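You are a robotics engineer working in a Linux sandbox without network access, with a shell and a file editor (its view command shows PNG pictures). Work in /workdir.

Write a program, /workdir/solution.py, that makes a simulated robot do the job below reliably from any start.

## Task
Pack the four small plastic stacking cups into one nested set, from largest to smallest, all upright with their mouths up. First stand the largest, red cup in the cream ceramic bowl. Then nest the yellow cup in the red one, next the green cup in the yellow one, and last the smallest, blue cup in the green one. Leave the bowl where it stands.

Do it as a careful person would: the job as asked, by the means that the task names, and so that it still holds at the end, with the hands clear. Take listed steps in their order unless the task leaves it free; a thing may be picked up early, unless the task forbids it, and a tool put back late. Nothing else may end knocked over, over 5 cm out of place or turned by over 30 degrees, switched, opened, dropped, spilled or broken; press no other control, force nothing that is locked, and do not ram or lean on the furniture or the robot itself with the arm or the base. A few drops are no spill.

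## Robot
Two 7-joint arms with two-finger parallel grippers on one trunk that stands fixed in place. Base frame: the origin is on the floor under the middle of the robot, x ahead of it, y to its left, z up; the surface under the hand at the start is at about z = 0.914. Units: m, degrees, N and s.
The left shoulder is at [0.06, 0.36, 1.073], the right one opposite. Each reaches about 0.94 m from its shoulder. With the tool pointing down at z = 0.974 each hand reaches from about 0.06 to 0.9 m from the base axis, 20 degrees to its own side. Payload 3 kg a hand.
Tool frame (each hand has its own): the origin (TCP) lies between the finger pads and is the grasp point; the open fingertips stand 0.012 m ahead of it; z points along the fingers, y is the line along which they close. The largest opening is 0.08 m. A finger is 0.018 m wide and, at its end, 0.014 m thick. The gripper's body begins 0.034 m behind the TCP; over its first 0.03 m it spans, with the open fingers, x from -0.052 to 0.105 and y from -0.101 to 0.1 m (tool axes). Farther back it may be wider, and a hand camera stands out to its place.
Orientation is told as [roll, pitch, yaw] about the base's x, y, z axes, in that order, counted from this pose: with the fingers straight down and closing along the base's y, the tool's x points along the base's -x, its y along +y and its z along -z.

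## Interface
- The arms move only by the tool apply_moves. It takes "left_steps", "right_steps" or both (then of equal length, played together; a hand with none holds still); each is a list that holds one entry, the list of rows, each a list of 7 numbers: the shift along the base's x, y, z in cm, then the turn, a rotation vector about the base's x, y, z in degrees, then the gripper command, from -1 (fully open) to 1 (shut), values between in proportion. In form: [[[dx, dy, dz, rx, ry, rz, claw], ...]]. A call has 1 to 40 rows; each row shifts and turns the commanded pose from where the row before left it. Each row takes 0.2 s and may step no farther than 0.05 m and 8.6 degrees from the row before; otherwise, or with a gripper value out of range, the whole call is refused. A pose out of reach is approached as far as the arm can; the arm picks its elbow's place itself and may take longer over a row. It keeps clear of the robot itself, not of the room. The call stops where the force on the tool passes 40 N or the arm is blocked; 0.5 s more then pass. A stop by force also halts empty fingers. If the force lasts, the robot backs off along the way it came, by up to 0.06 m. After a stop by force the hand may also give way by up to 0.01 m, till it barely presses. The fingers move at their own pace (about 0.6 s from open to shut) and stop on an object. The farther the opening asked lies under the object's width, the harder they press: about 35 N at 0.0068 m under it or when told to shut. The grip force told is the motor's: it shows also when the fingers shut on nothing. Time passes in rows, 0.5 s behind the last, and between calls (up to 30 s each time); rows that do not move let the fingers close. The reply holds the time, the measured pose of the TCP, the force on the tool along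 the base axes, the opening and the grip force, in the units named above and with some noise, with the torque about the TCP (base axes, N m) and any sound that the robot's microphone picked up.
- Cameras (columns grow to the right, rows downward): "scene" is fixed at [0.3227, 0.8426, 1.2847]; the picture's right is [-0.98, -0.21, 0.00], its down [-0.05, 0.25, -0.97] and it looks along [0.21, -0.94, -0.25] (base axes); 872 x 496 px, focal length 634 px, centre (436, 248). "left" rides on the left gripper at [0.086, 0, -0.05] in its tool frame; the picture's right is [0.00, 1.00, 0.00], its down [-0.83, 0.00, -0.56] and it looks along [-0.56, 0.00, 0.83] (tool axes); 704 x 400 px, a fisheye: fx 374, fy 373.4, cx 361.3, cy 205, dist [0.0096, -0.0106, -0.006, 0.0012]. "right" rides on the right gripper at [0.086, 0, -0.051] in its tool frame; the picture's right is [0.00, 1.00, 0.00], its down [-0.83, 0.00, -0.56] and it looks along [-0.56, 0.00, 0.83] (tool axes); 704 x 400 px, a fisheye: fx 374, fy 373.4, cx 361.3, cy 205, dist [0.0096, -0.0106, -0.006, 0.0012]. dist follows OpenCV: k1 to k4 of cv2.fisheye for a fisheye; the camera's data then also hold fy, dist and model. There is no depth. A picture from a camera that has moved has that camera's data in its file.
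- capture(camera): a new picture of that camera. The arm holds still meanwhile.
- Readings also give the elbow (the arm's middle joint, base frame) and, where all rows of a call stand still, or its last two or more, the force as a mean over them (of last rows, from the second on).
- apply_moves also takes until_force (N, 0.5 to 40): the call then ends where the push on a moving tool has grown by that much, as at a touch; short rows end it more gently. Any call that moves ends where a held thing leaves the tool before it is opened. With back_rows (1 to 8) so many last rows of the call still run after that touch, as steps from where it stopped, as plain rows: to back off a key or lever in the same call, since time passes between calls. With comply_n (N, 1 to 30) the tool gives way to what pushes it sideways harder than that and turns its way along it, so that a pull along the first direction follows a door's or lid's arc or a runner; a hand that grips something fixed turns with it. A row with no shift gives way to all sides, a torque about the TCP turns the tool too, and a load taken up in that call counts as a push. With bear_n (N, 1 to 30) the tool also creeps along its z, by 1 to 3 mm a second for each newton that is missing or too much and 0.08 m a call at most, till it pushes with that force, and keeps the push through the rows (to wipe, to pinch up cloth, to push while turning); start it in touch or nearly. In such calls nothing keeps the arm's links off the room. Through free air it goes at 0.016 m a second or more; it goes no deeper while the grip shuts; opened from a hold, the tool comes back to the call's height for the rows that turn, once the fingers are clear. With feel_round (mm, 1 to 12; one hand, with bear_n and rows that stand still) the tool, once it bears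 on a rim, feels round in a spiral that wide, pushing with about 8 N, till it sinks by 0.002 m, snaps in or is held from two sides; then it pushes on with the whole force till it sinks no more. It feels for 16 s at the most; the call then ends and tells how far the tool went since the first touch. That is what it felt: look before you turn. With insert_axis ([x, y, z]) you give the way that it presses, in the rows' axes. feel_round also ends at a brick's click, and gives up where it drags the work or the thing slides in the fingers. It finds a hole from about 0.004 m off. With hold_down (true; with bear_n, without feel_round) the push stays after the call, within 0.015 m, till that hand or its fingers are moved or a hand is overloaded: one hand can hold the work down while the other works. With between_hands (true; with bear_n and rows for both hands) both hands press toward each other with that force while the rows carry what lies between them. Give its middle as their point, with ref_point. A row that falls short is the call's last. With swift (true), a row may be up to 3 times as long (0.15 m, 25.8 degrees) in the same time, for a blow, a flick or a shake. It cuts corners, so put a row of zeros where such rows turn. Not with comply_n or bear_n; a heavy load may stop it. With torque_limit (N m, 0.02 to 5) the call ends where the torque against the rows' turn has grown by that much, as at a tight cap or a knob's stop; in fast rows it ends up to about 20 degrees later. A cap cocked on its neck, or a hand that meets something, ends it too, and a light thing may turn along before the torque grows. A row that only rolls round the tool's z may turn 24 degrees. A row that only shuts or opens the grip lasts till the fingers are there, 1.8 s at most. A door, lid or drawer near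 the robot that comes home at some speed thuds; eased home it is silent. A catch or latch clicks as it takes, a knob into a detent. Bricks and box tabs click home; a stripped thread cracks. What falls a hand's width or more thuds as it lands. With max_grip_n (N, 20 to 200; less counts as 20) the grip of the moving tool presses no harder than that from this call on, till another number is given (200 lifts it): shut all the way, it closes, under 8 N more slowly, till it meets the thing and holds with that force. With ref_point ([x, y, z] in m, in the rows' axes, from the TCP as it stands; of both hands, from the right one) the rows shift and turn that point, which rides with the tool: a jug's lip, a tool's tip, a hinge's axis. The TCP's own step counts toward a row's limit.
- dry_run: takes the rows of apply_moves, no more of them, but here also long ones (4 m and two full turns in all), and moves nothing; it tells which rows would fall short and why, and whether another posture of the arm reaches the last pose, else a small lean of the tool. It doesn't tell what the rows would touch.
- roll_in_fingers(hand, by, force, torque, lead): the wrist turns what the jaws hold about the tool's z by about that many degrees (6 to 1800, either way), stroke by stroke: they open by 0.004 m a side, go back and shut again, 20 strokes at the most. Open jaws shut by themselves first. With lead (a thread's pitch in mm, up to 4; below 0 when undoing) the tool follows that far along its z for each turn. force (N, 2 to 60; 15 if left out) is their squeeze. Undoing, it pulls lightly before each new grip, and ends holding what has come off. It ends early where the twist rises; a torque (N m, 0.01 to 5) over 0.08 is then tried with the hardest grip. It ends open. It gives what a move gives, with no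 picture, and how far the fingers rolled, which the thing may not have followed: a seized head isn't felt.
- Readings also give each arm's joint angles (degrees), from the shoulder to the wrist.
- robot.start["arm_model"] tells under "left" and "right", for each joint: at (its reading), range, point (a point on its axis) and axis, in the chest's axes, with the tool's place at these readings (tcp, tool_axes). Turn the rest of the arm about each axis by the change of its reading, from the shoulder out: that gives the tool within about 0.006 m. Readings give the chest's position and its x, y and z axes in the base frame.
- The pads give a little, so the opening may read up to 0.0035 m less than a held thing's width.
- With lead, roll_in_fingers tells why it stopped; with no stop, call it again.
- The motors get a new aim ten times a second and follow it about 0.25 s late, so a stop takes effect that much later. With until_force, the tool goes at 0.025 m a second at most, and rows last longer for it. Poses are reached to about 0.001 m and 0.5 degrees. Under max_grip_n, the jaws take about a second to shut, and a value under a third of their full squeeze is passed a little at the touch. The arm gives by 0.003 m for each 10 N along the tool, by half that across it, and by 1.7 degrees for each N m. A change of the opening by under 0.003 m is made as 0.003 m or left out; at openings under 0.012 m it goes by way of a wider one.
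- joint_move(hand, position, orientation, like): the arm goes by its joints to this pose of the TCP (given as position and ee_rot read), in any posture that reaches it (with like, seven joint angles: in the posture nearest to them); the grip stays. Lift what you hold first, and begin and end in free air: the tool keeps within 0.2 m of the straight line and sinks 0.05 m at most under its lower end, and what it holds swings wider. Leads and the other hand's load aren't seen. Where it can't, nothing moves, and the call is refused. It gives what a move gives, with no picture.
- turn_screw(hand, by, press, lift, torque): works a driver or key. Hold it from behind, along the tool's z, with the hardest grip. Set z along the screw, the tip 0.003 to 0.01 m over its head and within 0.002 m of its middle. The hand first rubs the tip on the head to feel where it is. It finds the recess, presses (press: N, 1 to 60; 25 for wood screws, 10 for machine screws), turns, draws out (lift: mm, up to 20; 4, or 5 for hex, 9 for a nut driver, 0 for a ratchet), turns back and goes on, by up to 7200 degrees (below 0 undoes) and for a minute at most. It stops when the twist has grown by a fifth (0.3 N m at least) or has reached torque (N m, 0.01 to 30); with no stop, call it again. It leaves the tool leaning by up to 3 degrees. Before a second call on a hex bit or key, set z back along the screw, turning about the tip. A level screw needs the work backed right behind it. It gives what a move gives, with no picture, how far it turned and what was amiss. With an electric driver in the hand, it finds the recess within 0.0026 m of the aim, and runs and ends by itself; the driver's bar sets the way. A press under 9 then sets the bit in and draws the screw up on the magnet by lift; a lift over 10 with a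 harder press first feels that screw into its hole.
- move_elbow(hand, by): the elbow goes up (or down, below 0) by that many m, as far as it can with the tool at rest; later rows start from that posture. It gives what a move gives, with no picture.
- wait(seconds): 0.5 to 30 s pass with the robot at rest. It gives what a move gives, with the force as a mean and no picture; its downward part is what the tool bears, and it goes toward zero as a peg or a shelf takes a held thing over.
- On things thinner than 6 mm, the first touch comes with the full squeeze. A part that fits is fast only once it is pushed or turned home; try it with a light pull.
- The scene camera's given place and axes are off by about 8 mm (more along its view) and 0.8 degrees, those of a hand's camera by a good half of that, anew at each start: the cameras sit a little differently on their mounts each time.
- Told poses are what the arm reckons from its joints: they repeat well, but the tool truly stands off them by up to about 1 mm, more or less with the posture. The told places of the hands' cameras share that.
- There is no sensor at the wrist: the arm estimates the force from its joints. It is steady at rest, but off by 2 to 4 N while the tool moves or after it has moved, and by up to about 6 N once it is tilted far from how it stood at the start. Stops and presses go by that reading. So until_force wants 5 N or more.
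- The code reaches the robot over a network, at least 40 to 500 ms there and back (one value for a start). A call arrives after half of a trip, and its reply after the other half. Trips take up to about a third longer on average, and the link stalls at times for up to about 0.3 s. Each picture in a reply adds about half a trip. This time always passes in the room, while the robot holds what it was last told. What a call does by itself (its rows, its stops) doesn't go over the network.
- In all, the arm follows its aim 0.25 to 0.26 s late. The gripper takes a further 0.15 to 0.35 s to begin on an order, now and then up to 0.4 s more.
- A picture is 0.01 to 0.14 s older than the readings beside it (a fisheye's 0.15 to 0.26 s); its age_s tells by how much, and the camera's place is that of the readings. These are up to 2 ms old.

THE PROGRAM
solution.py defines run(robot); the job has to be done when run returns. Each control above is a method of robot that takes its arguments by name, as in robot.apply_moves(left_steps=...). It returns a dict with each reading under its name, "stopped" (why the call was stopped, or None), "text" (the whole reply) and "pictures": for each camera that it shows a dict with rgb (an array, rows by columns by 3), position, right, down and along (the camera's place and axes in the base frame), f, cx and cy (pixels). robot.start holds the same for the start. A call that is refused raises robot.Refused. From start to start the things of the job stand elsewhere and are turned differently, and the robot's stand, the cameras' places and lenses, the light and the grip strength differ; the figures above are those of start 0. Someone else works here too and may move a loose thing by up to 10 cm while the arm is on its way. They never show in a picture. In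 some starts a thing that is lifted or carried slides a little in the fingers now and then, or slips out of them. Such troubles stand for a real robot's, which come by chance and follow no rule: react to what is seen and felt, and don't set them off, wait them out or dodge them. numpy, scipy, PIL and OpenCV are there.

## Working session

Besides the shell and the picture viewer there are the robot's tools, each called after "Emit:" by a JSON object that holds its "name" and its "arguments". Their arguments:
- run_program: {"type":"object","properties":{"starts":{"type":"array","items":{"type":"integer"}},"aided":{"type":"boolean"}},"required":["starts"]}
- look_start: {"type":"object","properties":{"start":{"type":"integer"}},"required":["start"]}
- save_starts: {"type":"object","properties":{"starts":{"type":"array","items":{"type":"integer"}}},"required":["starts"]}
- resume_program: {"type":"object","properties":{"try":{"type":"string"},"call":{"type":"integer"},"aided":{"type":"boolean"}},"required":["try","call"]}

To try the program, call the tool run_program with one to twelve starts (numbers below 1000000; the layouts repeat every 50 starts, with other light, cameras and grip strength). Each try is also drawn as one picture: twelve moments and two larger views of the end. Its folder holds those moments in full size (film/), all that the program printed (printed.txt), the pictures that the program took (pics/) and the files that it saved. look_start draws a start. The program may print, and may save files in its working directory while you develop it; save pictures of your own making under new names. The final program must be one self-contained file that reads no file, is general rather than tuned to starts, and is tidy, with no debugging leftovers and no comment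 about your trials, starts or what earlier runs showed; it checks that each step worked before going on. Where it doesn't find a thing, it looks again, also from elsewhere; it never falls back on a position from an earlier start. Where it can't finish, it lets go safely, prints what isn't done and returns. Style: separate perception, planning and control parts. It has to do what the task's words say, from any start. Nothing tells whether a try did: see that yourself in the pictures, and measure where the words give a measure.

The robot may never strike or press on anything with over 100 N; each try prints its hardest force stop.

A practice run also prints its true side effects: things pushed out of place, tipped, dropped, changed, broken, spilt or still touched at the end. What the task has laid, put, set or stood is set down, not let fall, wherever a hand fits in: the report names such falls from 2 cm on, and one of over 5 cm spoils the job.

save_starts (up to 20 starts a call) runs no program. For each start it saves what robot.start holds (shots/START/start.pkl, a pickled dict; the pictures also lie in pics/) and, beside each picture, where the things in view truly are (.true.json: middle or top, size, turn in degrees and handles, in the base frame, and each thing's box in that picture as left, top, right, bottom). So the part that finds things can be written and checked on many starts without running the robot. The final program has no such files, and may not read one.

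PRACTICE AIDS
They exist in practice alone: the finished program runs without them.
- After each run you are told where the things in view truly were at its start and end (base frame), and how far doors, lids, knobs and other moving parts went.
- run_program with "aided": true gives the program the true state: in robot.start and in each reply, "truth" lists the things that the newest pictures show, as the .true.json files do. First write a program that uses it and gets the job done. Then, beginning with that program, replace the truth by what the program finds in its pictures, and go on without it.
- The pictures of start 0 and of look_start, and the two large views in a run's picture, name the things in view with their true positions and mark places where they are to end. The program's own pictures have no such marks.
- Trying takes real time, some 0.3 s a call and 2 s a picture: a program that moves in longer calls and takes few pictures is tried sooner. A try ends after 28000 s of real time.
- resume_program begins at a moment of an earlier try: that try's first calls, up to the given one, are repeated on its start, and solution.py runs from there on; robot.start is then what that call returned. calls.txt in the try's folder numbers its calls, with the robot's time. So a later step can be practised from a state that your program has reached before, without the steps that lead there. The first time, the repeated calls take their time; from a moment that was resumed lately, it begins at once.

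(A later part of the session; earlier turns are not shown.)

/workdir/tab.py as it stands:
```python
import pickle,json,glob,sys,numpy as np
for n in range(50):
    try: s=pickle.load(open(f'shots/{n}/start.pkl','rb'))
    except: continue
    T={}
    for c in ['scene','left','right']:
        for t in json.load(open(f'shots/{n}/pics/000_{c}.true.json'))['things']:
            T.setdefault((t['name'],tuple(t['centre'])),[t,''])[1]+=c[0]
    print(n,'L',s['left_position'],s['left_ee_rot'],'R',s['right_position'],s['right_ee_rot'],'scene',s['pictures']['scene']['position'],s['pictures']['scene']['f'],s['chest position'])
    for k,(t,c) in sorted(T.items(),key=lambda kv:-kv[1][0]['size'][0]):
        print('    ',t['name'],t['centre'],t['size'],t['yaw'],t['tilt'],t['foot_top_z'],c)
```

```bash
cd /workdir; sed -i "s/-kv\[1\]\[0\]\['size'\]\[0\]/-kv[1][0].get('size',[0])[0]/; s/print('    ',t\['name'\].*/print('    ',t['name'],t['centre'],t.get('size'),t.get('yaw'),t.get('tilt'),t.get('foot_top_z'),c)/" tab.py; python3 tab.py | sed -n '55,400p' | cut -c1-170
```

```text
     stacking cup [0.755, 0.266, 0.939] [0.066, 0.063, 0.05] 92.0 0 [0.914, 0.964] slr
     stacking cup [0.631, -0.053, 0.934] [0.054, 0.051, 0.041] -175.0 0 [0.914, 0.955] slr
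9 L [0.5793, 0.2555, 1.2272] [0.0, 0.0, 0.0] R [0.5422, -0.1862, 1.2184] [0.0, 0.1, 0.1] scene [ 0.1882 -0.753   1.4215] 681.4 [-0.0001, -0.0, 1.0731]
     side bowl [0.423, 0.051, 0.94] [0.12, 0.117, 0.051] 78.0 0 [0.914, 0.965] slr
     stacking cup [0.575, 0.075, 0.948] [0.09, 0.086, 0.068] 18.0 0 [0.914, 0.982] slr
     stacking cup [0.663, -0.293, 0.943] [0.078, 0.074, 0.059] -178.0 0 [0.914, 0.973] slr
     stacking cup [0.691, 0.267, 0.939] [0.066, 0.063, 0.05] -10.0 0 [0.914, 0.964] slr
     stacking cup [0.768, -0.124, 0.934] [0.054, 0.051, 0.041] -157.0 0 [0.914, 0.955] slr
     wrap top drawer [0.559, -0.19, 0.77] None None None None slr
10 L [0.5993, 0.179, 1.2095] [0.0, 0.0, 0.0] R [0.4252, -0.3179, 1.2458] [0.0, 0.0, 0.0] scene [ 1.3313 -0.2527  1.3434] 589.9 [0.0001, 0.0, 1.073]
     side bowl [0.643, -0.114, 0.94] [0.12, 0.117, 0.051] 131.0 0 [0.914, 0.965] slr
     stacking cup [0.704, 0.036, 0.948] [0.09, 0.086, 0.068] 167.0 0 [0.914, 0.982] slr
     stacking cup [0.57, -0.28, 0.943] [0.078, 0.074, 0.059] 104.0 0 [0.914, 0.973] slr
     stacking cup [0.51, 0.019, 0.939] [0.066, 0.063, 0.05] -88.0 0 [0.914, 0.964] slr
     stacking cup [0.833, -0.182, 0.934] [0.054, 0.051, 0.041] -54.0 0 [0.914, 0.955] slr
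11 L [0.5156, 0.202, 1.3014] [0.0, 0.0, 0.0] R [0.5681, -0.2369, 1.233] [0.0, -0.2, 0.1] scene [ 1.0748 -0.6329  1.4221] 681.4 [-0.0, 0.0001, 1.0729]
     pothos cutting [0.796, -0.536, 1.029] [0.197, 0.227, 0.215] 90.0 0 [0.921, 1.136] slr
     side bowl [0.406, 0.038, 0.94] [0.12, 0.117, 0.051] 65.0 0 [0.914, 0.965] slr
     stacking cup [0.557, 0.339, 0.948] [0.09, 0.086, 0.068] 168.0 0 [0.914, 0.982] slr
     stacking cup [0.44, -0.391, 0.943] [0.078, 0.074, 0.059] -67.0 0 [0.914, 0.973] slr
     stacking cup [0.736, 0.091, 0.939] [0.066, 0.063, 0.05] 5.0 0 [0.914, 0.964] slr
     stacking cup [0.57, -0.145, 0.934] [0.054, 0.051, 0.041] -169.0 0 [0.914, 0.955] slr
12 L [0.5855, 0.2743, 1.2606] [0.0, -0.1, -0.1] R [0.4512, -0.1783, 1.2992] [0.0, 0.0, 0.0] scene [ 1.2816 -0.2889  1.4235] 547.4 [-0.0, 0.0, 1.073]
     side bowl [0.444, 0.055, 0.94] [0.12, 0.117, 0.051] -102.0 0 [0.914, 0.965] slr
     stacking cup [0.444, 0.186, 0.948] [0.09, 0.086, 0.068] 1.0 0 [0.914, 0.982] slr
     stacking cup [0.661, -0.215, 0.943] [0.078, 0.074, 0.059] 147.0 0 [0.914, 0.973] slr
     stacking cup [0.646, 0.206, 0.939] [0.066, 0.063, 0.05] 35.0 0 [0.914, 0.964] slr
     stacking cup [0.856, -0.053, 0.934] [0.054, 0.051, 0.041] -157.0 0 [0.914, 0.955] slr
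13 L [0.4737, 0.1043, 1.1989] [0.0, 0.0, 0.0] R [0.5273, -0.3909, 1.2514] [0.0, 0.0, 0.0] scene [ 0.9627 -0.9282  1.2874] 664.3 [0.0001, 0.0001, 1.073]
     side bowl [0.813, 0.04, 0.94] [0.12, 0.117, 0.051] -117.0 0 [0.914, 0.965] slr
     stacking cup [0.633, 0.067, 0.948] [0.09, 0.086, 0.068] 72.0 0 [0.914, 0.982] slr
     stacking cup [0.58, -0.284, 0.943] [0.078, 0.074, 0.059] 68.0 0 [0.914, 0.973] slr
     stacking cup [0.929, -0.106, 0.939] [0.066, 0.063, 0.05] 107.0 0 [0.914, 0.964] slr
     stacking cup [0.938, -0.328, 0.934] [0.054, 0.051, 0.041] -117.0 0 [0.914, 0.955] slr
14 L [0.4732, 0.2427, 1.2641] [0.0, 0.0, 0.0] R [0.6529, -0.1834, 1.2218] [0.0, 0.0, 0.0] scene [0.8137 0.8693 1.4232] 672.9 [0.0001, 0.0, 1.073]
     pothos cutting [0.846, -0.486, 1.029] [0.197, 0.227, 0.215] 90.0 0 [0.921, 1.136] slr
     side bowl [0.38, 0.097, 0.94] [0.12, 0.117, 0.051] -48.0 0 [0.914, 0.965] slr
     stacking cup [0.488, 0.382, 0.948] [0.09, 0.086, 0.068] -33.0 0 [0.914, 0.982] slr
     stacking cup [0.441, -0.303, 0.943] [0.078, 0.074, 0.059] -159.0 0 [0.914, 0.973] slr
     stacking cup [0.795, 0.182, 0.939] [0.066, 0.063, 0.05] 111.0 0 [0.914, 0.964] slr
     stacking cup [0.73, -0.007, 0.934] [0.054, 0.051, 0.041] 129.0 0 [0.914, 0.955] slr
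15 L [0.548, 0.1437, 1.2177] [0.0, 0.0, -0.1] R [0.5391, -0.2843, 1.2755] [0.1, 0.0, -0.1] scene [ 0.02   -0.745   1.3719] 651.6 [0.0001, -0.0, 1.0729]
     side bowl [0.668, -0.011, 0.94] [0.12, 0.117, 0.051] -58.0 0 [0.914, 0.965] slr
     stacking cup [0.514, 0.246, 0.948] [0.09, 0.086, 0.068] 102.0 0 [0.914, 0.982] slr
     stacking cup [0.502, -0.372, 0.943] [0.078, 0.074, 0.059] -6.0 0 [0.914, 0.973] slr
     stacking cup [0.696, 0.189, 0.939] [0.066, 0.063, 0.05] 13.0 0 [0.914, 0.964] slr
     stacking cup [0.763, -0.336, 0.934] [0.054, 0.051, 0.041] 30.0 0 [0.914, 0.955] slr
16 L [0.454, 0.3515, 1.1939] [0.1, 0.1, -0.1] R [0.597, -0.1187, 1.1949] [0.0, 0.1, 0.1] scene [ 0.4624 -0.7629  1.3289] 681.4 [0.0, -0.0001, 1.0729]
     side bowl [0.418, 0.111, 0.94] [0.12, 0.117, 0.051] 56.0 0 [0.914, 0.965] slr
     stacking cup [0.418, 0.373, 0.948] [0.09, 0.086, 0.068] 13.0 0 [0.914, 0.982] slr
     stacking cup [0.667, -0.199, 0.943] [0.078, 0.074, 0.059] 150.0 0 [0.914, 0.973] slr
     stacking cup [0.607, 0.269, 0.939] [0.066, 0.063, 0.05] -35.0 0 [0.914, 0.964] slr
     stacking cup [0.786, -0.122, 0.934] [0.054, 0.051, 0.041] -81.0 0 [0.914, 0.955] slr
17 L [0.5751, 0.1027, 1.2814] [0.0, 0.0, 0.0] R [0.541, -0.2583, 1.2638] [0.0, 0.0, 0.0] scene [ 0.1925 -0.893   1.4443] 681.4 [-0.0, -0.0001, 1.0731]
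     side bowl [0.799, -0.017, 0.94] [0.12, 0.117, 0.051] -150.0 0 [0.914, 0.965] slr
     stacking cup [0.543, 0.039, 0.948] [0.09, 0.086, 0.068] -70.0 0 [0.914, 0.982] slr
     stacking cup [0.544, -0.335, 0.943] [0.078, 0.074, 0.059] -179.0 0 [0.914, 0.973] slr
     stacking cup [0.872, 0.162, 0.939] [0.066, 0.063, 0.05] 79.0 0 [0.914, 0.964] slr
     stacking cup [0.891, -0.428, 0.934] [0.054, 0.051, 0.041] 71.0 0 [0.914, 0.955] slr
18 L [0.5305, 0.2343, 1.2421] [0.0, 0.0, 0.0] R [0.4681, -0.1271, 1.2468] [0.0, 0.0, 0.0] scene [0.8325 0.8625 1.262 ] 612.8 [-0.0001, -0.0001, 1.073]
     side bowl [0.558, -0.008, 0.94] [0.12, 0.117, 0.051] 179.0 0 [0.914, 0.965] slr
     stacking cup [0.74, 0.361, 0.948] [0.09, 0.086, 0.068] 178.0 0 [0.914, 0.982] slr
     stacking cup [0.699, -0.189, 0.943] [0.078, 0.074, 0.059] 131.0 0 [0.914, 0.973] slr
     stacking cup [0.88, 0.16, 0.939] [0.066, 0.063, 0.05] -140.0 0 [0.914, 0.964] slr
     stacking cup [0.803, -0.119, 0.934] [0.054, 0.051, 0.041] -52.0 0 [0.914, 0.955] slr
19 L [0.5913, 0.3078, 1.2238] [0.0, 0.0, 0.1] R [0.6438, -0.2667, 1.2642] [0.0, 0.0, 0.1] scene [ 0.1707 -0.7851  1.2952] 663.5 [-0.0002, -0.0, 1.073]
     side bowl [0.507, 0.008, 0.94] [0.12, 0.117, 0.051] -153.0 0 [0.914, 0.965] slr
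     stacking cup [0.748, 0.318, 0.948] [0.09, 0.086, 0.068] 179.0 0 [0.914, 0.982] slr
     stacking cup [0.595, -0.367, 0.943] [0.078, 0.074, 0.059] -79.0 0 [0.914, 0.973] slr
     stacking cup [0.963, 0.154, 0.939] [0.066, 0.063, 0.05] 124.0 0 [0.914, 0.964] slr
     stacking cup [0.775, -0.139, 0.934] [0.054, 0.051, 0.041] 147.0 0 [0.914, 0.955] slr
20 L [0.4563, 0.2578, 1.262] [0.0, 0.0, 0.0] R [0.576, -0.138, 1.2107] [0.0, 0.0, 0.1] scene [0.3675 0.7619 1.4203] 649.2 [-0.0, -0.0001, 1.0729]
     side bowl [0.42, 0.033, 0.94] [0.12, 0.117, 0.051] -60.0 0 [0.914, 0.965] slr
     stacking cup [0.341, 0.188, 0.948] [0.09, 0.086, 0.068] -164.0 0 [0.914, 0.982] slr
     stacking cup [0.433, -0.266, 0.943] [0.078, 0.074, 0.059] 105.0 0 [0.914, 0.973] slr
     stacking cup [0.572, 0.205, 0.939] [0.066, 0.063, 0.05] 1.0 0 [0.914, 0.964] slr
     stacking cup [0.722, 0.135, 0.934] [0.054, 0.051, 0.041] 20.0 0 [0.914, 0.955] slr
21 L [0.5445, 0.2057, 1.2192] [0.0, 0.0, 0.0] R [0.6034, -0.2423, 1.1935] [0.0, 0.0, 0.0] scene [ 1.376  -0.1965  1.3549] 675.1 [-0.0001, 0.0001, 1.0731]
     paper plate [0.81, -0.475, 0.924] [0.18, 0.18, 0.02] 90.0 0 [0.914, 0.934] slr
     side bowl [0.58, -0.049, 0.94] [0.12, 0.117, 0.051] 122.0 0 [0.914, 0.965] slr
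     stacking cup [0.567, 0.134, 0.948] [0.09, 0.086, 0.068] 99.0 0 [0.914, 0.982] slr
     stacking cup [0.747, -0.258, 0.943] [0.078, 0.074, 0.059] -84.0 0 [0.914, 0.973] slr
     chocolate cookie [0.818, -0.482, 0.924] [0.072, 0.072, 0.011] 90.0 0 [0.919, 0.93] slr
     stacking cup [0.786, 0.329, 0.939] [0.066, 0.063, 0.05] 41.0 0 [0.914, 0.964] slr
     stacking cup [0.794, -0.032, 0.934] [0.054, 0.051, 0.041] 14.0 0 [0.914, 0.955] slr
22 L [0.5234, 0.0768, 1.2935] [-0.1, 0.1, -0.1] R [0.5341, -0.3178, 1.3012] [0.0, 0.0, 0.0] scene [1.4069 0.6427 1.514 ] 681.4 [0.0002, -0.0002, 1.0729]
     side bowl [0.595, -0.087, 0.94] [0.12, 0.117, 0.051] -134.0 0 [0.914, 0.965] slr
     stacking cup [0.549, 0.069, 0.948] [0.09, 0.086, 0.068] 154.0 0 [0.914, 0.982] slr
     stacking cup [0.559, -0.314, 0.943] [0.078, 0.074, 0.059] -63.0 0 [0.914, 0.973] slr
     stacking cup [0.832, -0.077, 0.939] [0.066, 0.063, 0.05] 145.0 0 [0.914, 0.964] slr
     stacking cup [0.749, -0.165, 0.934] [0.054, 0.051, 0.041] -99.0 0 [0.914, 0.955] slr
23 L [0.6098, 0.2687, 1.2298] [0.0, 0.0, 0.0] R [0.4721, -0.1129, 1.2506] [0.0, 0.0, -0.1] scene [ 0.7961 -0.8524  1.4368] 589.3 [0.0, -0.0001, 1.073]
     side bowl [0.539, 0.137, 0.94] [0.12, 0.117, 0.051] -35.0 0 [0.914, 0.965] slr
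     stacking cup [0.406, 0.357, 0.948] [0.09, 0.086, 0.068] 77.0 0 [0.914, 0.982] slr
     stacking cup [0.523, -0.359, 0.943] [0.078, 0.074, 0.059] 117.0 0 [0.914, 0.973] slr
     stacking cup [0.688, 0.194, 0.939] [0.066, 0.063, 0.05] -86.0 0 [0.914, 0.964] slr
     stacking cup [0.837, -0.164, 0.934] [0.054, 0.051, 0.041] 75.0 0 [0.914, 0.955] slr
24 L [0.5375, 0.223, 1.2153] [0.0, -0.1, 0.0] R [0.4425, -0.2673, 1.2456] [0.0, 0.0, 0.0] scene [ 0.6845 -0.9789  1.2869] 681.4 [0.0001, -0.0001, 1.0731]
     side bowl [0.546, 0.006, 0.94] [0.12, 0.117, 0.051] -20.0 0 [0.914, 0.965] slr
     stacking cup [0.663, 0.298, 0.948] [0.09, 0.086, 0.068] -67.0 0 [0.914, 0.982] slr
     stacking cup [0.73, -0.3, 0.943] [0.078, 0.074, 0.059] -85.0 0 [0.914, 0.973] slr
     stacking cup [0.789, -0.082, 0.939] [0.066, 0.063, 0.05] -154.0 0 [0.914, 0.964] slr
     stacking cup [0.935, -0.363, 0.934] [0.054, 0.051, 0.041] 29.0 0 [0.914, 0.955] slr
25 L [0.6222, 0.2296, 1.1957] [0.0, -0.1, 0.1] R [0.5735, -0.3196, 1.2511] [0.0, 0.0, 0.0] scene [0.22   0.6994 1.2807] 681.4 [-0.0001, 0.0, 1.073]
     side bowl [0.685, -0.055, 0.94] [0.12, 0.117, 0.051] 104.0 0 [0.914, 0.965] slr
     stacking cup [0.622, 0.196, 0.948] [0.09, 0.086, 0.068] 1.0 0 [0.914, 0.982] slr
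     stacking cup [0.627, -0.227, 0.943] [0.078, 0.074, 0.059] 34.0 0 [0.914, 0.973] slr
     stacking cup [0.747, -0.201, 0.939] [0.066, 0.063, 0.05] 153.0 0 [0.914, 0.964] slr
     stacking cup [0.946, -0.3, 0.934] [0.054, 0.051, 0.041] 167.0 0 [0.914, 0.955] slr
26 L [0.5466, 0.2309, 1.2345] [-0.1, 0.0, 0.1] R [0.5538, -0.2843, 1.2603] [0.0, 0.0, 0.0] scene [ 0.1403 -0.7311  1.2804] 681.4 [0.0001, -0.0001, 1.0731]
     side bowl [0.616, -0.013, 0.94] [0.12, 0.117, 0.051] 17.0 0 [0.914, 0.965] slr
     stacking cup [0.629, 0.152, 0.948] [0.09, 0.086, 0.068] -174.0 0 [0.914, 0.982] slr
     stacking cup [0.754, -0.363, 0.943] [0.078, 0.074, 0.059] 175.0 0 [0.914, 0.973] slr
     stacking cup [0.783, 0.009, 0.939] [0.066, 0.063, 0.05] 107.0 0 [0.914, 0.964] slr
     stacking cup [0.878, -0.041, 0.934] [0.054, 0.051, 0.041] 77.0 0 [0.914, 0.955] slr
27 L [0.5495, 0.2254, 1.2986] [0.0, 0.0, 0.0] R [0.4732, -0.2241, 1.2008] [-0.2, 0.1, 0.2] scene [ 1.1329 -0.645   1.2956] 607.8 [-0.0, -0.0001, 1.0731]
     side bowl [0.84, 0.103, 0.94] [0.12, 0.117, 0.051] 61.0 0 [0.914, 0.965] slr
     stacking cup [0.834, 0.268, 0.948] [0.09, 0.086, 0.068] -172.0 0 [0.914, 0.982] slr
     stacking cup [0.804, -0.251, 0.943] [0.078, 0.074, 0.059] 100.0 0 [0.914, 0.973] slr
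     stacking cup [0.576, 0.132, 0.939] [0.066, 0.063, 0.05] 40.0 0 [0.914, 0.964] slr
     stacking cup [0.578, -0.151, 0.934] [0.054, 0.051, 0.041] -95.0 0 [0.914, 0.955] slr
28 L [0.5087, 0.1236, 1.2714] [0.0, 0.0, 0.0] R [0.4608, -0.2968, 1.2842] [0.0, -0.1, -0.1] scene [0.9705 0.6907 1.354 ] 681.4 [0.0, 0.0, 1.0729]
     side bowl [0.507, 0.006, 0.94] [0.12, 0.117, 0.051] 95.0 0 [0.914, 0.965] slr
     stacking cup [0.609, 0.228, 0.948] [0.09, 0.086, 0.068] -118.0 0 [0.914, 0.982] slr
     stacking cup [0.633, -0.364, 0.943] [0.078, 0.074, 0.059] -138.0 0 [0.914, 0.973] slr
     stacking cup [0.824, -0.019, 0.939] [0.066, 0.063, 0.05] 128.0 0 [0.914, 0.964] slr
     stacking cup [0.933, -0.163, 0.934] [0.054, 0.051, 0.041] -31.0 0 [0.914, 0.955] slr
29 L [0.5682, 0.2278, 1.2894] [0.0, 0.0, 0.0] R [0.6241, -0.2876, 1.2491] [0.0, 0.0, 0.0] scene [1.1585 0.523  1.3928] 681.4 [0.0, -0.0001, 1.073]
     side bowl [0.563, -0.082, 0.94] [0.12, 0.117, 0.051] 56.0 0 [0.914, 0.965] slr
     stacking cup [0.543, 0.257, 0.948] [0.09, 0.086, 0.068] -179.0 0 [0.914, 0.982] slr
     stacking cup [0.711, -0.355, 0.943] [0.078, 0.074, 0.059] 135.0 0 [0.914, 0.973] slr
     stacking cup [0.727, -0.009, 0.939] [0.066, 0.063, 0.05] -106.0 0 [0.914, 0.964] slr
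     stacking cup [0.761, -0.25, 0.934] [0.054, 0.051, 0.041] -22.0 0 [0.914, 0.955] slr
30 L [0.5213, 0.259, 1.2365] [0.0, 0.0, 0.1] R [0.5344, -0.2313, 1.2249] [0.0, 0.0, 0.0] scene [0.1511 1.1954 1.5597] 681.4 [0.0, 0.0001, 1.0731]
     side bowl [0.437, 0.002, 0.94] [0.12, 0.117, 0.051] -25.0 0 [0.914, 0.965] slr
     stacking cup [0.415, 0.356, 0.948] [0.09, 0.086, 0.068] 93.0 0 [0.914, 0.982] slr
     stacking cup [0.416, -0.315, 0.943] [0.078, 0.074, 0.059] -76.0 0 [0.914, 0.973] slr
     stacking cup [0.729, 0.2, 0.939] [0.066, 0.063, 0.05] -137.0 0 [0.914, 0.964] slr
     stacking cup [0.837, -0.11, 0.934] [0.054, 0.051, 0.041] 135.0 0 [0.914, 0.955] slr
31 L [0.6119, 0.2817, 1.2993] [0.0, 0.0, 0.0] R [0.5705, -0.2485, 1.2439] [0.0, 0.0, 0.0] scene [ 1.0384 -0.8028  1.276 ] 614.6 [0.0002, 0.0001, 1.0729]
     side bowl [0.79, -0.032, 0.94] [0.12, 0.117, 0.051] 122.0 0 [0.914, 0.965] slr
     stacking cup [0.675, 0.242, 0.948] [0.09, 0.086, 0.068] 45.0 0 [0.914, 0.982] slr
     stacking cup [0.599, -0.193, 0.943] [0.078, 0.074, 0.059] 85.0 0 [0.914, 0.973] slr
     stacking cup [0.874, 0.258, 0.939] [0.066, 0.063, 0.05] 10.0 0 [0.914, 0.964] slr
     stacking cup [0.915, -0.289, 0.934] [0.054, 0.051, 0.041] -93.0 0 [0.914, 0.955] slr
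32 L [0.5343, 0.257, 1.2595] [0.0, 0.0, 0.0] R [0.6319, -0.2913, 1.2586] [0.0, 0.0, 0.1] scene [0.1691 1.1864 1.4089] 681.4 [0.0001, -0.0001, 1.0729]
     pothos cutting [0.796, -0.436, 1.029] [0.197, 0.227, 0.215] 90.0 0 [0.921, 1.136] slr
     paper plate [0.61, -0.475, 0.924] [0.18, 0.18, 0.02] 90.0 0 [0.914, 0.934] slr
     glass plant bowl [0.795, -0.45, 0.976] [0.135, 0.132, 0.125] 90.0 0 [0.914, 1.039] slr
     side bowl [0.599, 0.213, 0.94] [0.12, 0.117, 0.051] -19.0 0 [0.914, 0.965] slr
     stacking cup [0.354, 0.284, 0.948] [0.09, 0.086, 0.068] -83.0 0 [0.914, 0.982] slr
     stacking cup [0.55, -0.233, 0.943] [0.078, 0.074, 0.059] -71.0 0 [0.914, 0.973] slr
     apricot jam jar lid [0.82, -0.578, 0.997] [0.073, 0.073, 0.014] 55.0 0 [0.99, 1.004] slr
     chocolate cookie [0.618, -0.482, 0.924] [0.072, 0.072, 0.011] 90.0 0 [0.919, 0.93] slr
     stacking cup [0.724, 0.03, 0.939] [0.066, 0.063, 0.05] 154.0 0 [0.914, 0.964] slr
     stacking cup [0.436, -0.19, 0.934] [0.054, 0.051, 0.041] -3.0 0 [0.914, 0.955] slr
33 L [0.5807, 0.279, 1.2635] [0.0, -0.1, -0.2] R [0.519, -0.1849, 1.2863] [0.0, 0.0, 0.0] scene [ 1.2304 -0.5568  1.4656] 532.4 [0.0001, -0.0, 1.073]
     side bowl [0.601, -0.005, 0.94] [0.12, 0.117, 0.051] -54.0 0 [0.914, 0.965] slr
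     stacking cup [0.704, 0.378, 0.948] [0.09, 0.086, 0.068] 113.0 0 [0.914, 0.982] slr
     stacking cup [0.528, -0.288, 0.943] [0.078, 0.074, 0.059] -100.0 0 [0.914, 0.973] slr
     stacking cup [0.777, 0.137, 0.939] [0.066, 0.063, 0.05] 54.0 0 [0.914, 0.964] slr
     stacking cup [0.791, -0.35, 0.934] [0.054, 0.051, 0.041] 76.0 0 [0.914, 0.955] slr
34 L [0.5188, 0.2909, 1.2789] [0.0, 0.0, 0.1] R [0.5243, -0.2125, 1.2867] [0.0, 0.0, 0.1] scene [0.9833 0.7738 1.3152] 624.9 [0.0, -0.0002, 1.0732]
     side bowl [0.903, 0.071, 0.94] [0.12, 0.117, 0.051] -112.0 0 [0.914, 0.965] slr
     stacking cup [0.555, 0.125, 0.948] [0.09, 0.086, 0.068] 176.0 0 [0.914, 0.982] slr
     stacking cup [0.682, -0.211, 0.943] [0.078, 0.074, 0.059] -175.0 0 [0.914, 0.973] slr
     stacking cup [0.758, 0.319, 0.939] [0.066, 0.063, 0.05] 62.0 0 [0.914, 0.964] slr
     stacking cup [0.861, -0.11, 0.934] [0.054, 0.051, 0.041] 125.0 0 [0.914, 0.955] slr
35 L [0.6211, 0.1418, 1.1998] [0.0, 0.0, 0.0] R [0.6204, -0.3006, 1.2492] [0.0, 0.0, 0.0] scene [ 0.8663 -0.9337  1.4271] 523.2 [0.0, -0.0001, 1.0729]
     side bowl [0.577, -0.179, 0.94] [0.12, 0.117, 0.051] 176.0 0 [0.914, 0.965] slr
     stacking cup [0.744, 0.24, 0.948] [0.09, 0.086, 0.068] 92.0 0 [0.914, 0.982] slr
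     stacking cup [0.726, -0.474, 0.943] [0.078, 0.074, 0.059] -33.0 0 [0.914, 0.973] slr
     stacking cup [0.813, 0.091, 0.939] [0.066, 0.063, 0.05] -16.0 0 [0.914, 0.964] slr
     stacking cup [0.838, -0.421, 0.934] [0.054, 0.051, 0.041] 44.0 0 [0.914, 0.955] slr
36 L [0.5944, 0.1373, 1.283] [0.0, 0.0, 0.0] R [0.4348, -0.2837, 1.195] [-0.1, 0.0, 0.1] scene [ 1.2307 -1.0275  1.5001] 681.4 [0.0002, -0.0, 1.0731]
     side bowl [0.405, -0.111, 0.94] [0.12, 0.117, 0.051] -155.0 0 [0.914, 0.965] slr
     stacking cup [0.625, 0.263, 0.948] [0.09, 0.086, 0.068] -91.0 0 [0.914, 0.982] slr
     stacking cup [0.479, -0.402, 0.943] [0.078, 0.074, 0.059] 176.0 0 [0.914, 0.973] slr
     stacking cup [0.61, -0.033, 0.939] [0.066, 0.063, 0.05] -155.0 0 [0.914, 0.964] slr
     stacking cup [0.856, -0.253, 0.934] [0.054, 0.051, 0.041] -62.0 0 [0.914, 0.955] slr
     wrap top drawer [0.559, -0.29, 0.77] None None None None slr
37 L [0.6448, 0.0855, 1.2028] [0.0, 0.0, 0.0] R [0.5492, -0.3896, 1.2975] [0.1, 0.0, -0.1] scene [ 0.3889 -0.9521  1.2778] 681.4 [0.0001, 0.0001, 1.073]
     side bowl [0.832, -0.163, 0.94] [0.12, 0.117, 0.051] -3.0 0 [0.914, 0.965] slr
     stacking cup [0.634, 0.229, 0.948] [0.09, 0.086, 0.068] 28.0 0 [0.914, 0.982] slr
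     stacking cup [0.704, -0.429, 0.943] [0.078, 0.074, 0.059] -147.0 0 [0.914, 0.973] slr
     stacking cup [0.597, -0.097, 0.939] [0.066, 0.063, 0.05] -148.0 0 [0.914, 0.964] slr
     stacking cup [0.881, -0.322, 0.934] [0.054, 0.051, 0.041] -127.0 0 [0.914, 0.955] slr
38 L [0.5156, 0.2949, 1.2006] [0.0, 0.1, 0.2] R [0.6094, -0.1912, 1.2623] [0.0, 0.0, 0.1] scene [ 0.2499 -0.7738  1.3128] 681.4 [0.0, 0.0001, 1.073]
     side bowl [0.528, -0.01, 0.94] [0.12, 0.117, 0.051] -172.0 0 [0.914, 0.965] slr
     stacking cup [0.568, 0.35, 0.948] [0.09, 0.086, 0.068] -157.0 0 [0.914, 0.982] slr
     stacking cup [0.562, -0.277, 0.943] [0.078, 0.074, 0.059] 35.0 0 [0.914, 0.973] slr
     stacking cup [0.961, 0.218, 0.939] [0.066, 0.063, 0.05] -144.0 0 [0.914, 0.964] slr
     stacking cup [0.908, -0.274, 0.934] [0.054, 0.051, 0.041] -173.0 0 [0.914, 0.955] slr
39 L [0.5842, 0.338, 1.2994] [0.0, 0.0, 0.1] R [0.4996, -0.1367, 1.2669] [0.0, 0.0, 0.0] scene [ 1.0315 -0.7438  1.2539] 605.6 [0.0002, -0.0001, 1.0731]
     side bowl [0.6, -0.04, 0.94] [0.12, 0.117, 0.051] -42.0 0 [0.914, 0.965] slr
     stacking cup [0.651, 0.316, 0.948] [0.09, 0.086, 0.068] -147.0 0 [0.914, 0.982] slr
     stacking cup [0.799, -0.268, 0.943] [0.078, 0.074, 0.059] 42.0 0 [0.914, 0.973] slr
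     stacking cup [0.67, 0.139, 0.939] [0.066, 0.063, 0.05] -124.0 0 [0.914, 0.964] slr
     stacking cup [0.919, -0.072, 0.934] [0.054, 0.051, 0.041] -113.0 0 [0.914, 0.955] slr
```

```bash
cd /workdir; cat > mont.py <<'E'
import pickle,sys,numpy as np,cv2
ns=[int(a) for a in sys.argv[2:]]
rows=[]
for n in ns:
    s=pickle.load(open(f'shots/{n}/start.pkl','rb'))
    ims=[cv2.resize(s['pictures'][c]['rgb'],(620,352),interpolation=cv2.INTER_AREA) for c in ['scene','right','left']]
    r=np.hstack(ims)[:,:,::-1].copy()
    cv2.putText(r,str(n),(5,30),0,1,(0,255,255),2)
    rows.append(r)
cv2.imwrite(sys.argv[1],np.vstack(rows))
E
mkdir -p v; python3 mont.py v/m1.png 1 2 3 4 5; python3 mont.py v/m2.png 6 7 8 9 10
```

```text
(no output)
```

View /workdir/v/m1.png

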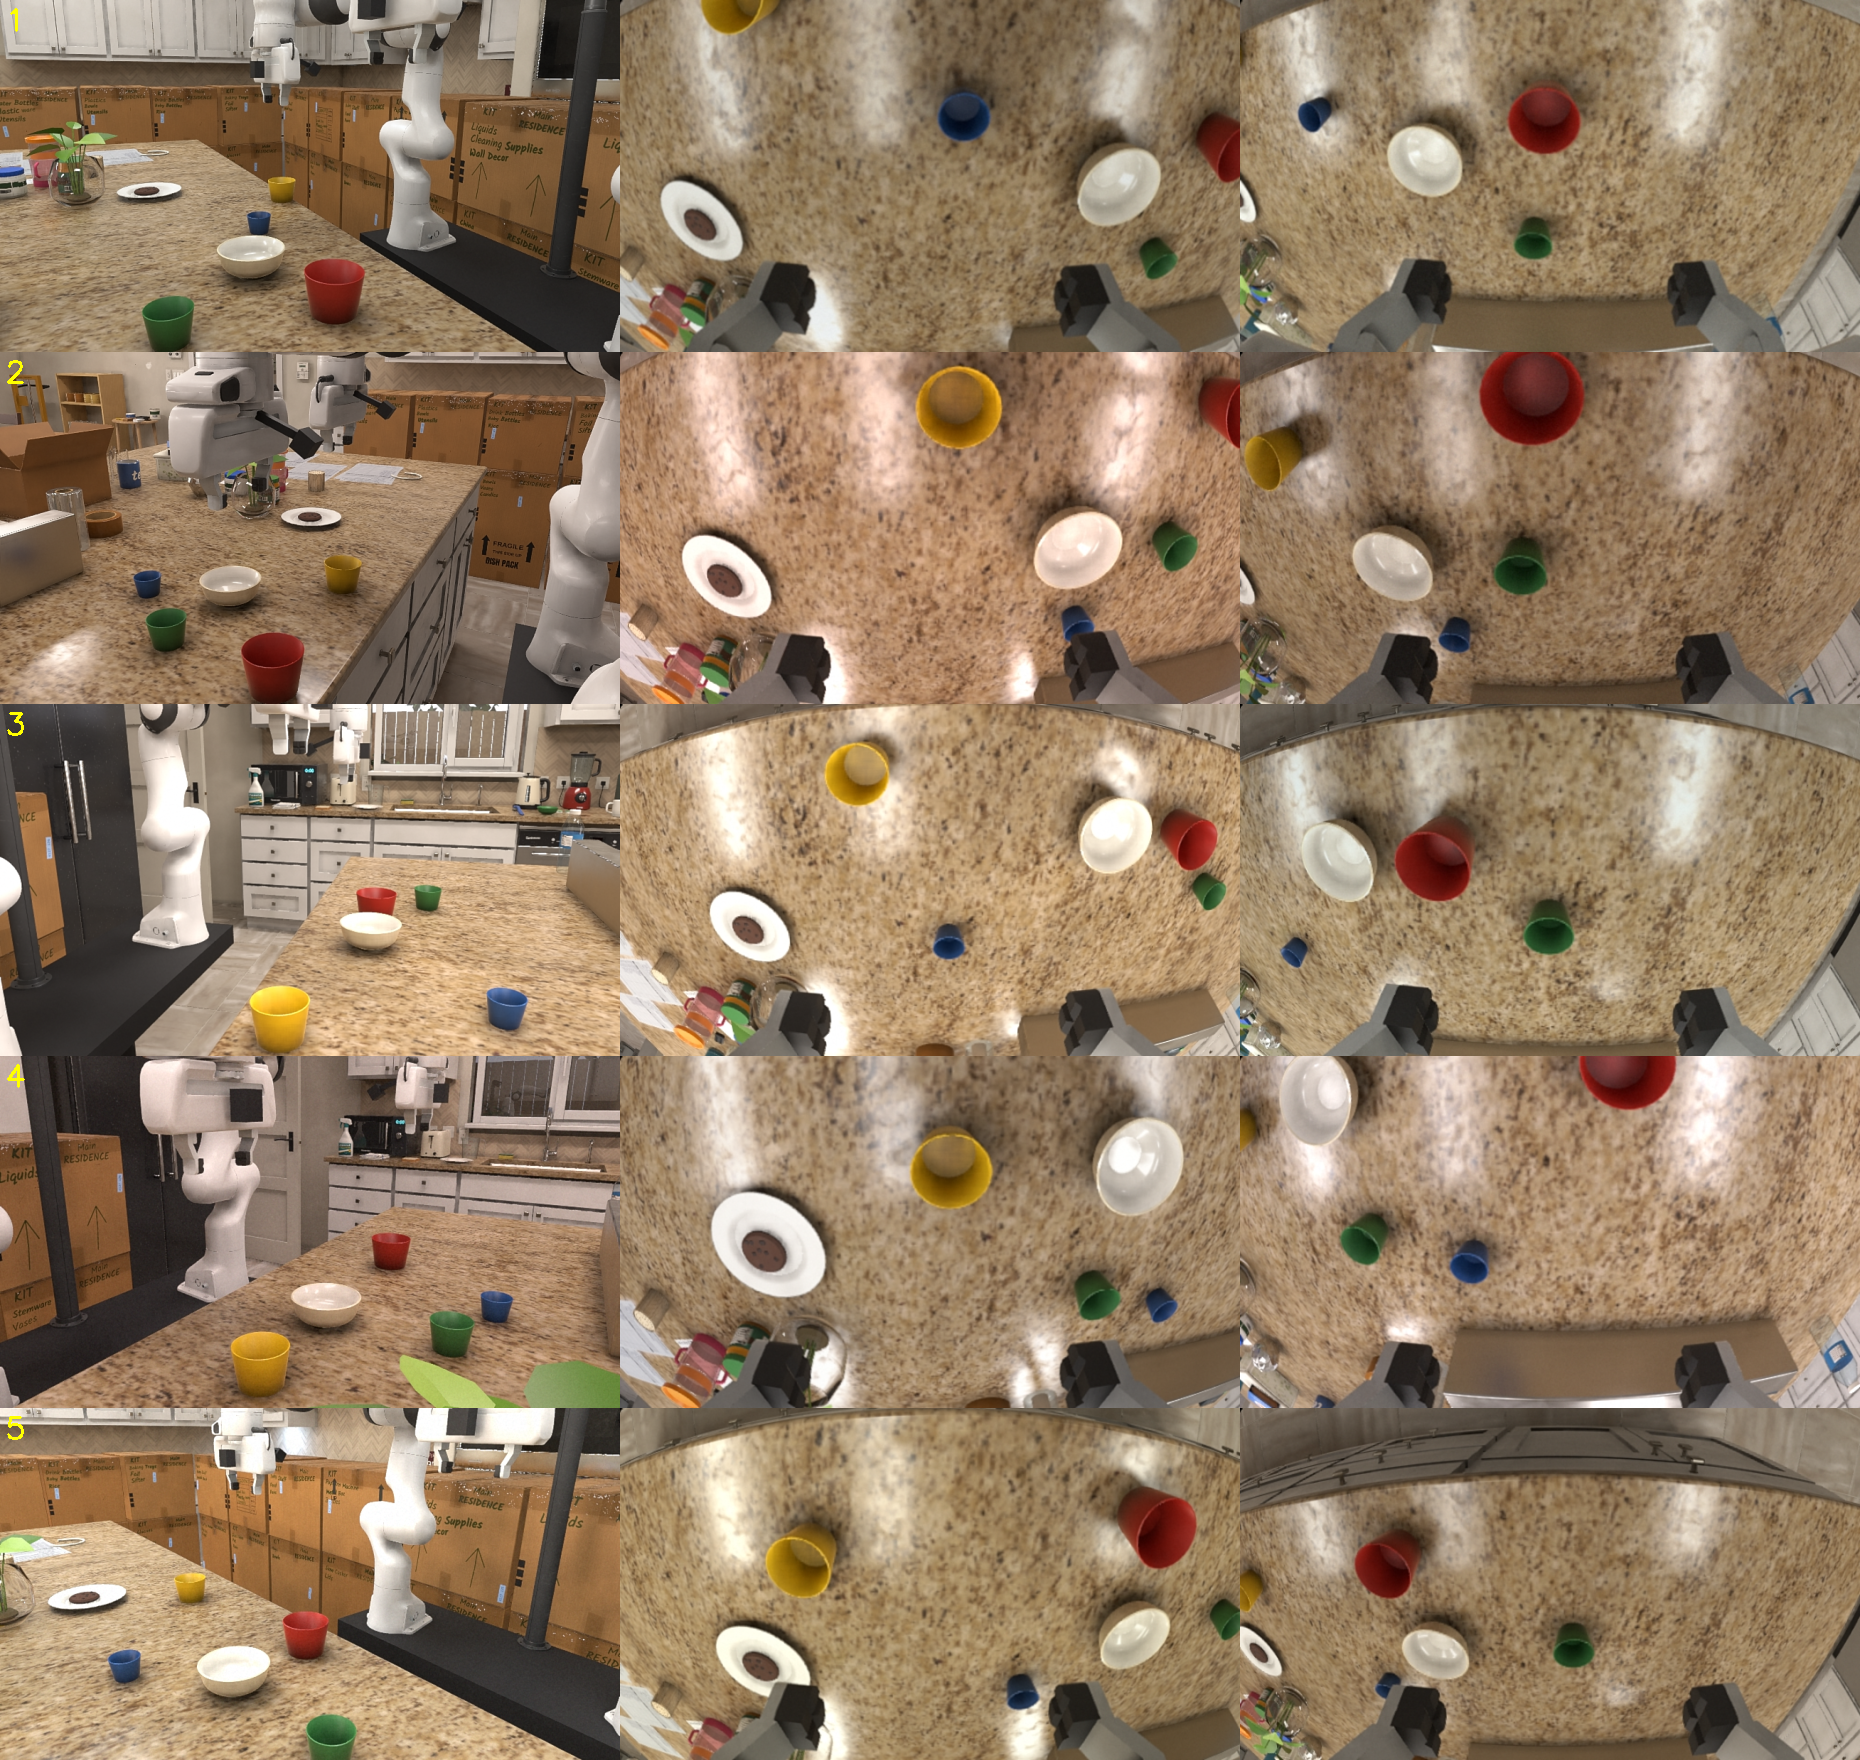

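View /workdir/v/m2.png

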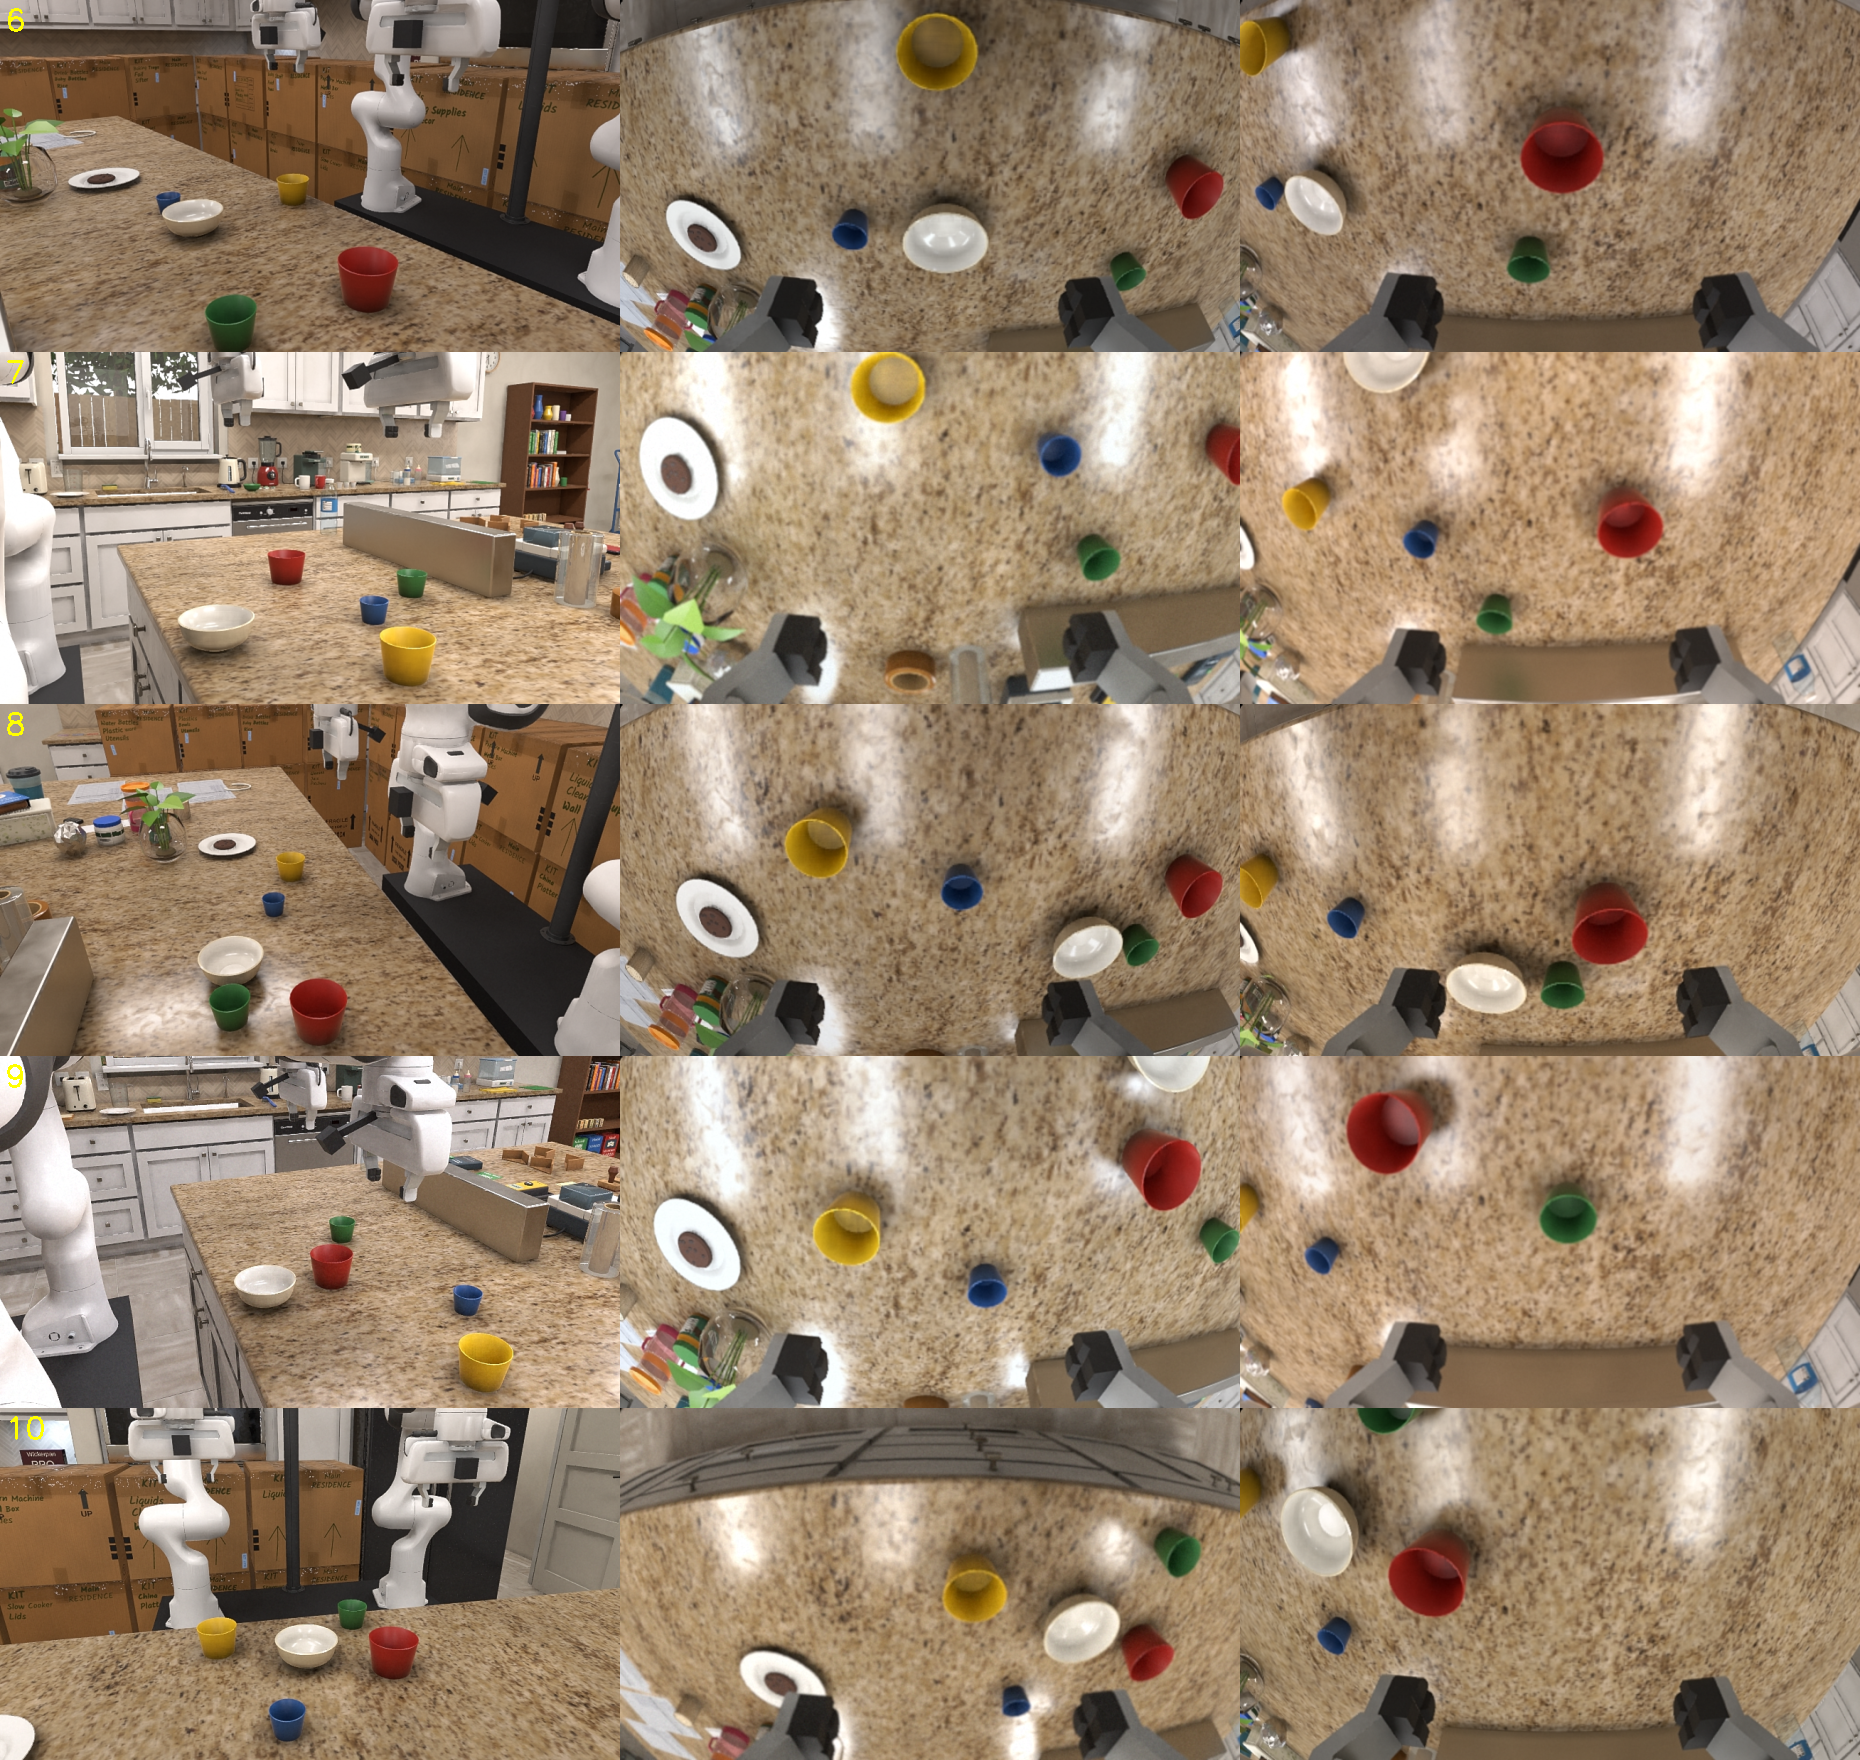

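```bash
cd /workdir; cat > crop.py <<'E'
import pickle,sys,json,numpy as np,cv2
tiles=[]
for n in [1,2,4,5,6,7,8,9]:
  s=pickle.load(open(f'shots/{n}/start.pkl','rb'))
  for c in ['scene']:
    im=s['pictures'][c]['rgb']
    row=[]
    for t in sorted([t for t in json.load(open(f'shots/{n}/pics/000_{c}.true.json'))['things'] if t['name'] in('stacking cup','side bowl')],key=lambda t:-t['size'][0]):
        l,tp,r,b=t['box']; cx,cy=(l+r)/2,(tp+b)/2; h=max(r-l,b-tp)*0.62
        M=np.array([[150/h,0,150-cx*150/h],[0,150/h,150-cy*150/h]])
        x=cv2.warpAffine(im,M,(300,300),flags=cv2.INTER_CUBIC)[:,:,::-1].copy()
        cv2.putText(x,f"{n} y{t['yaw']}",(5,20),0,.6,(255,255,255),1)
        row.append(x)
    tiles.append(np.hstack(row))
cv2.imwrite('v/c1.png',np.vstack(tiles[:5]))
E
python3 crop.py
```

```text
(no output)
```

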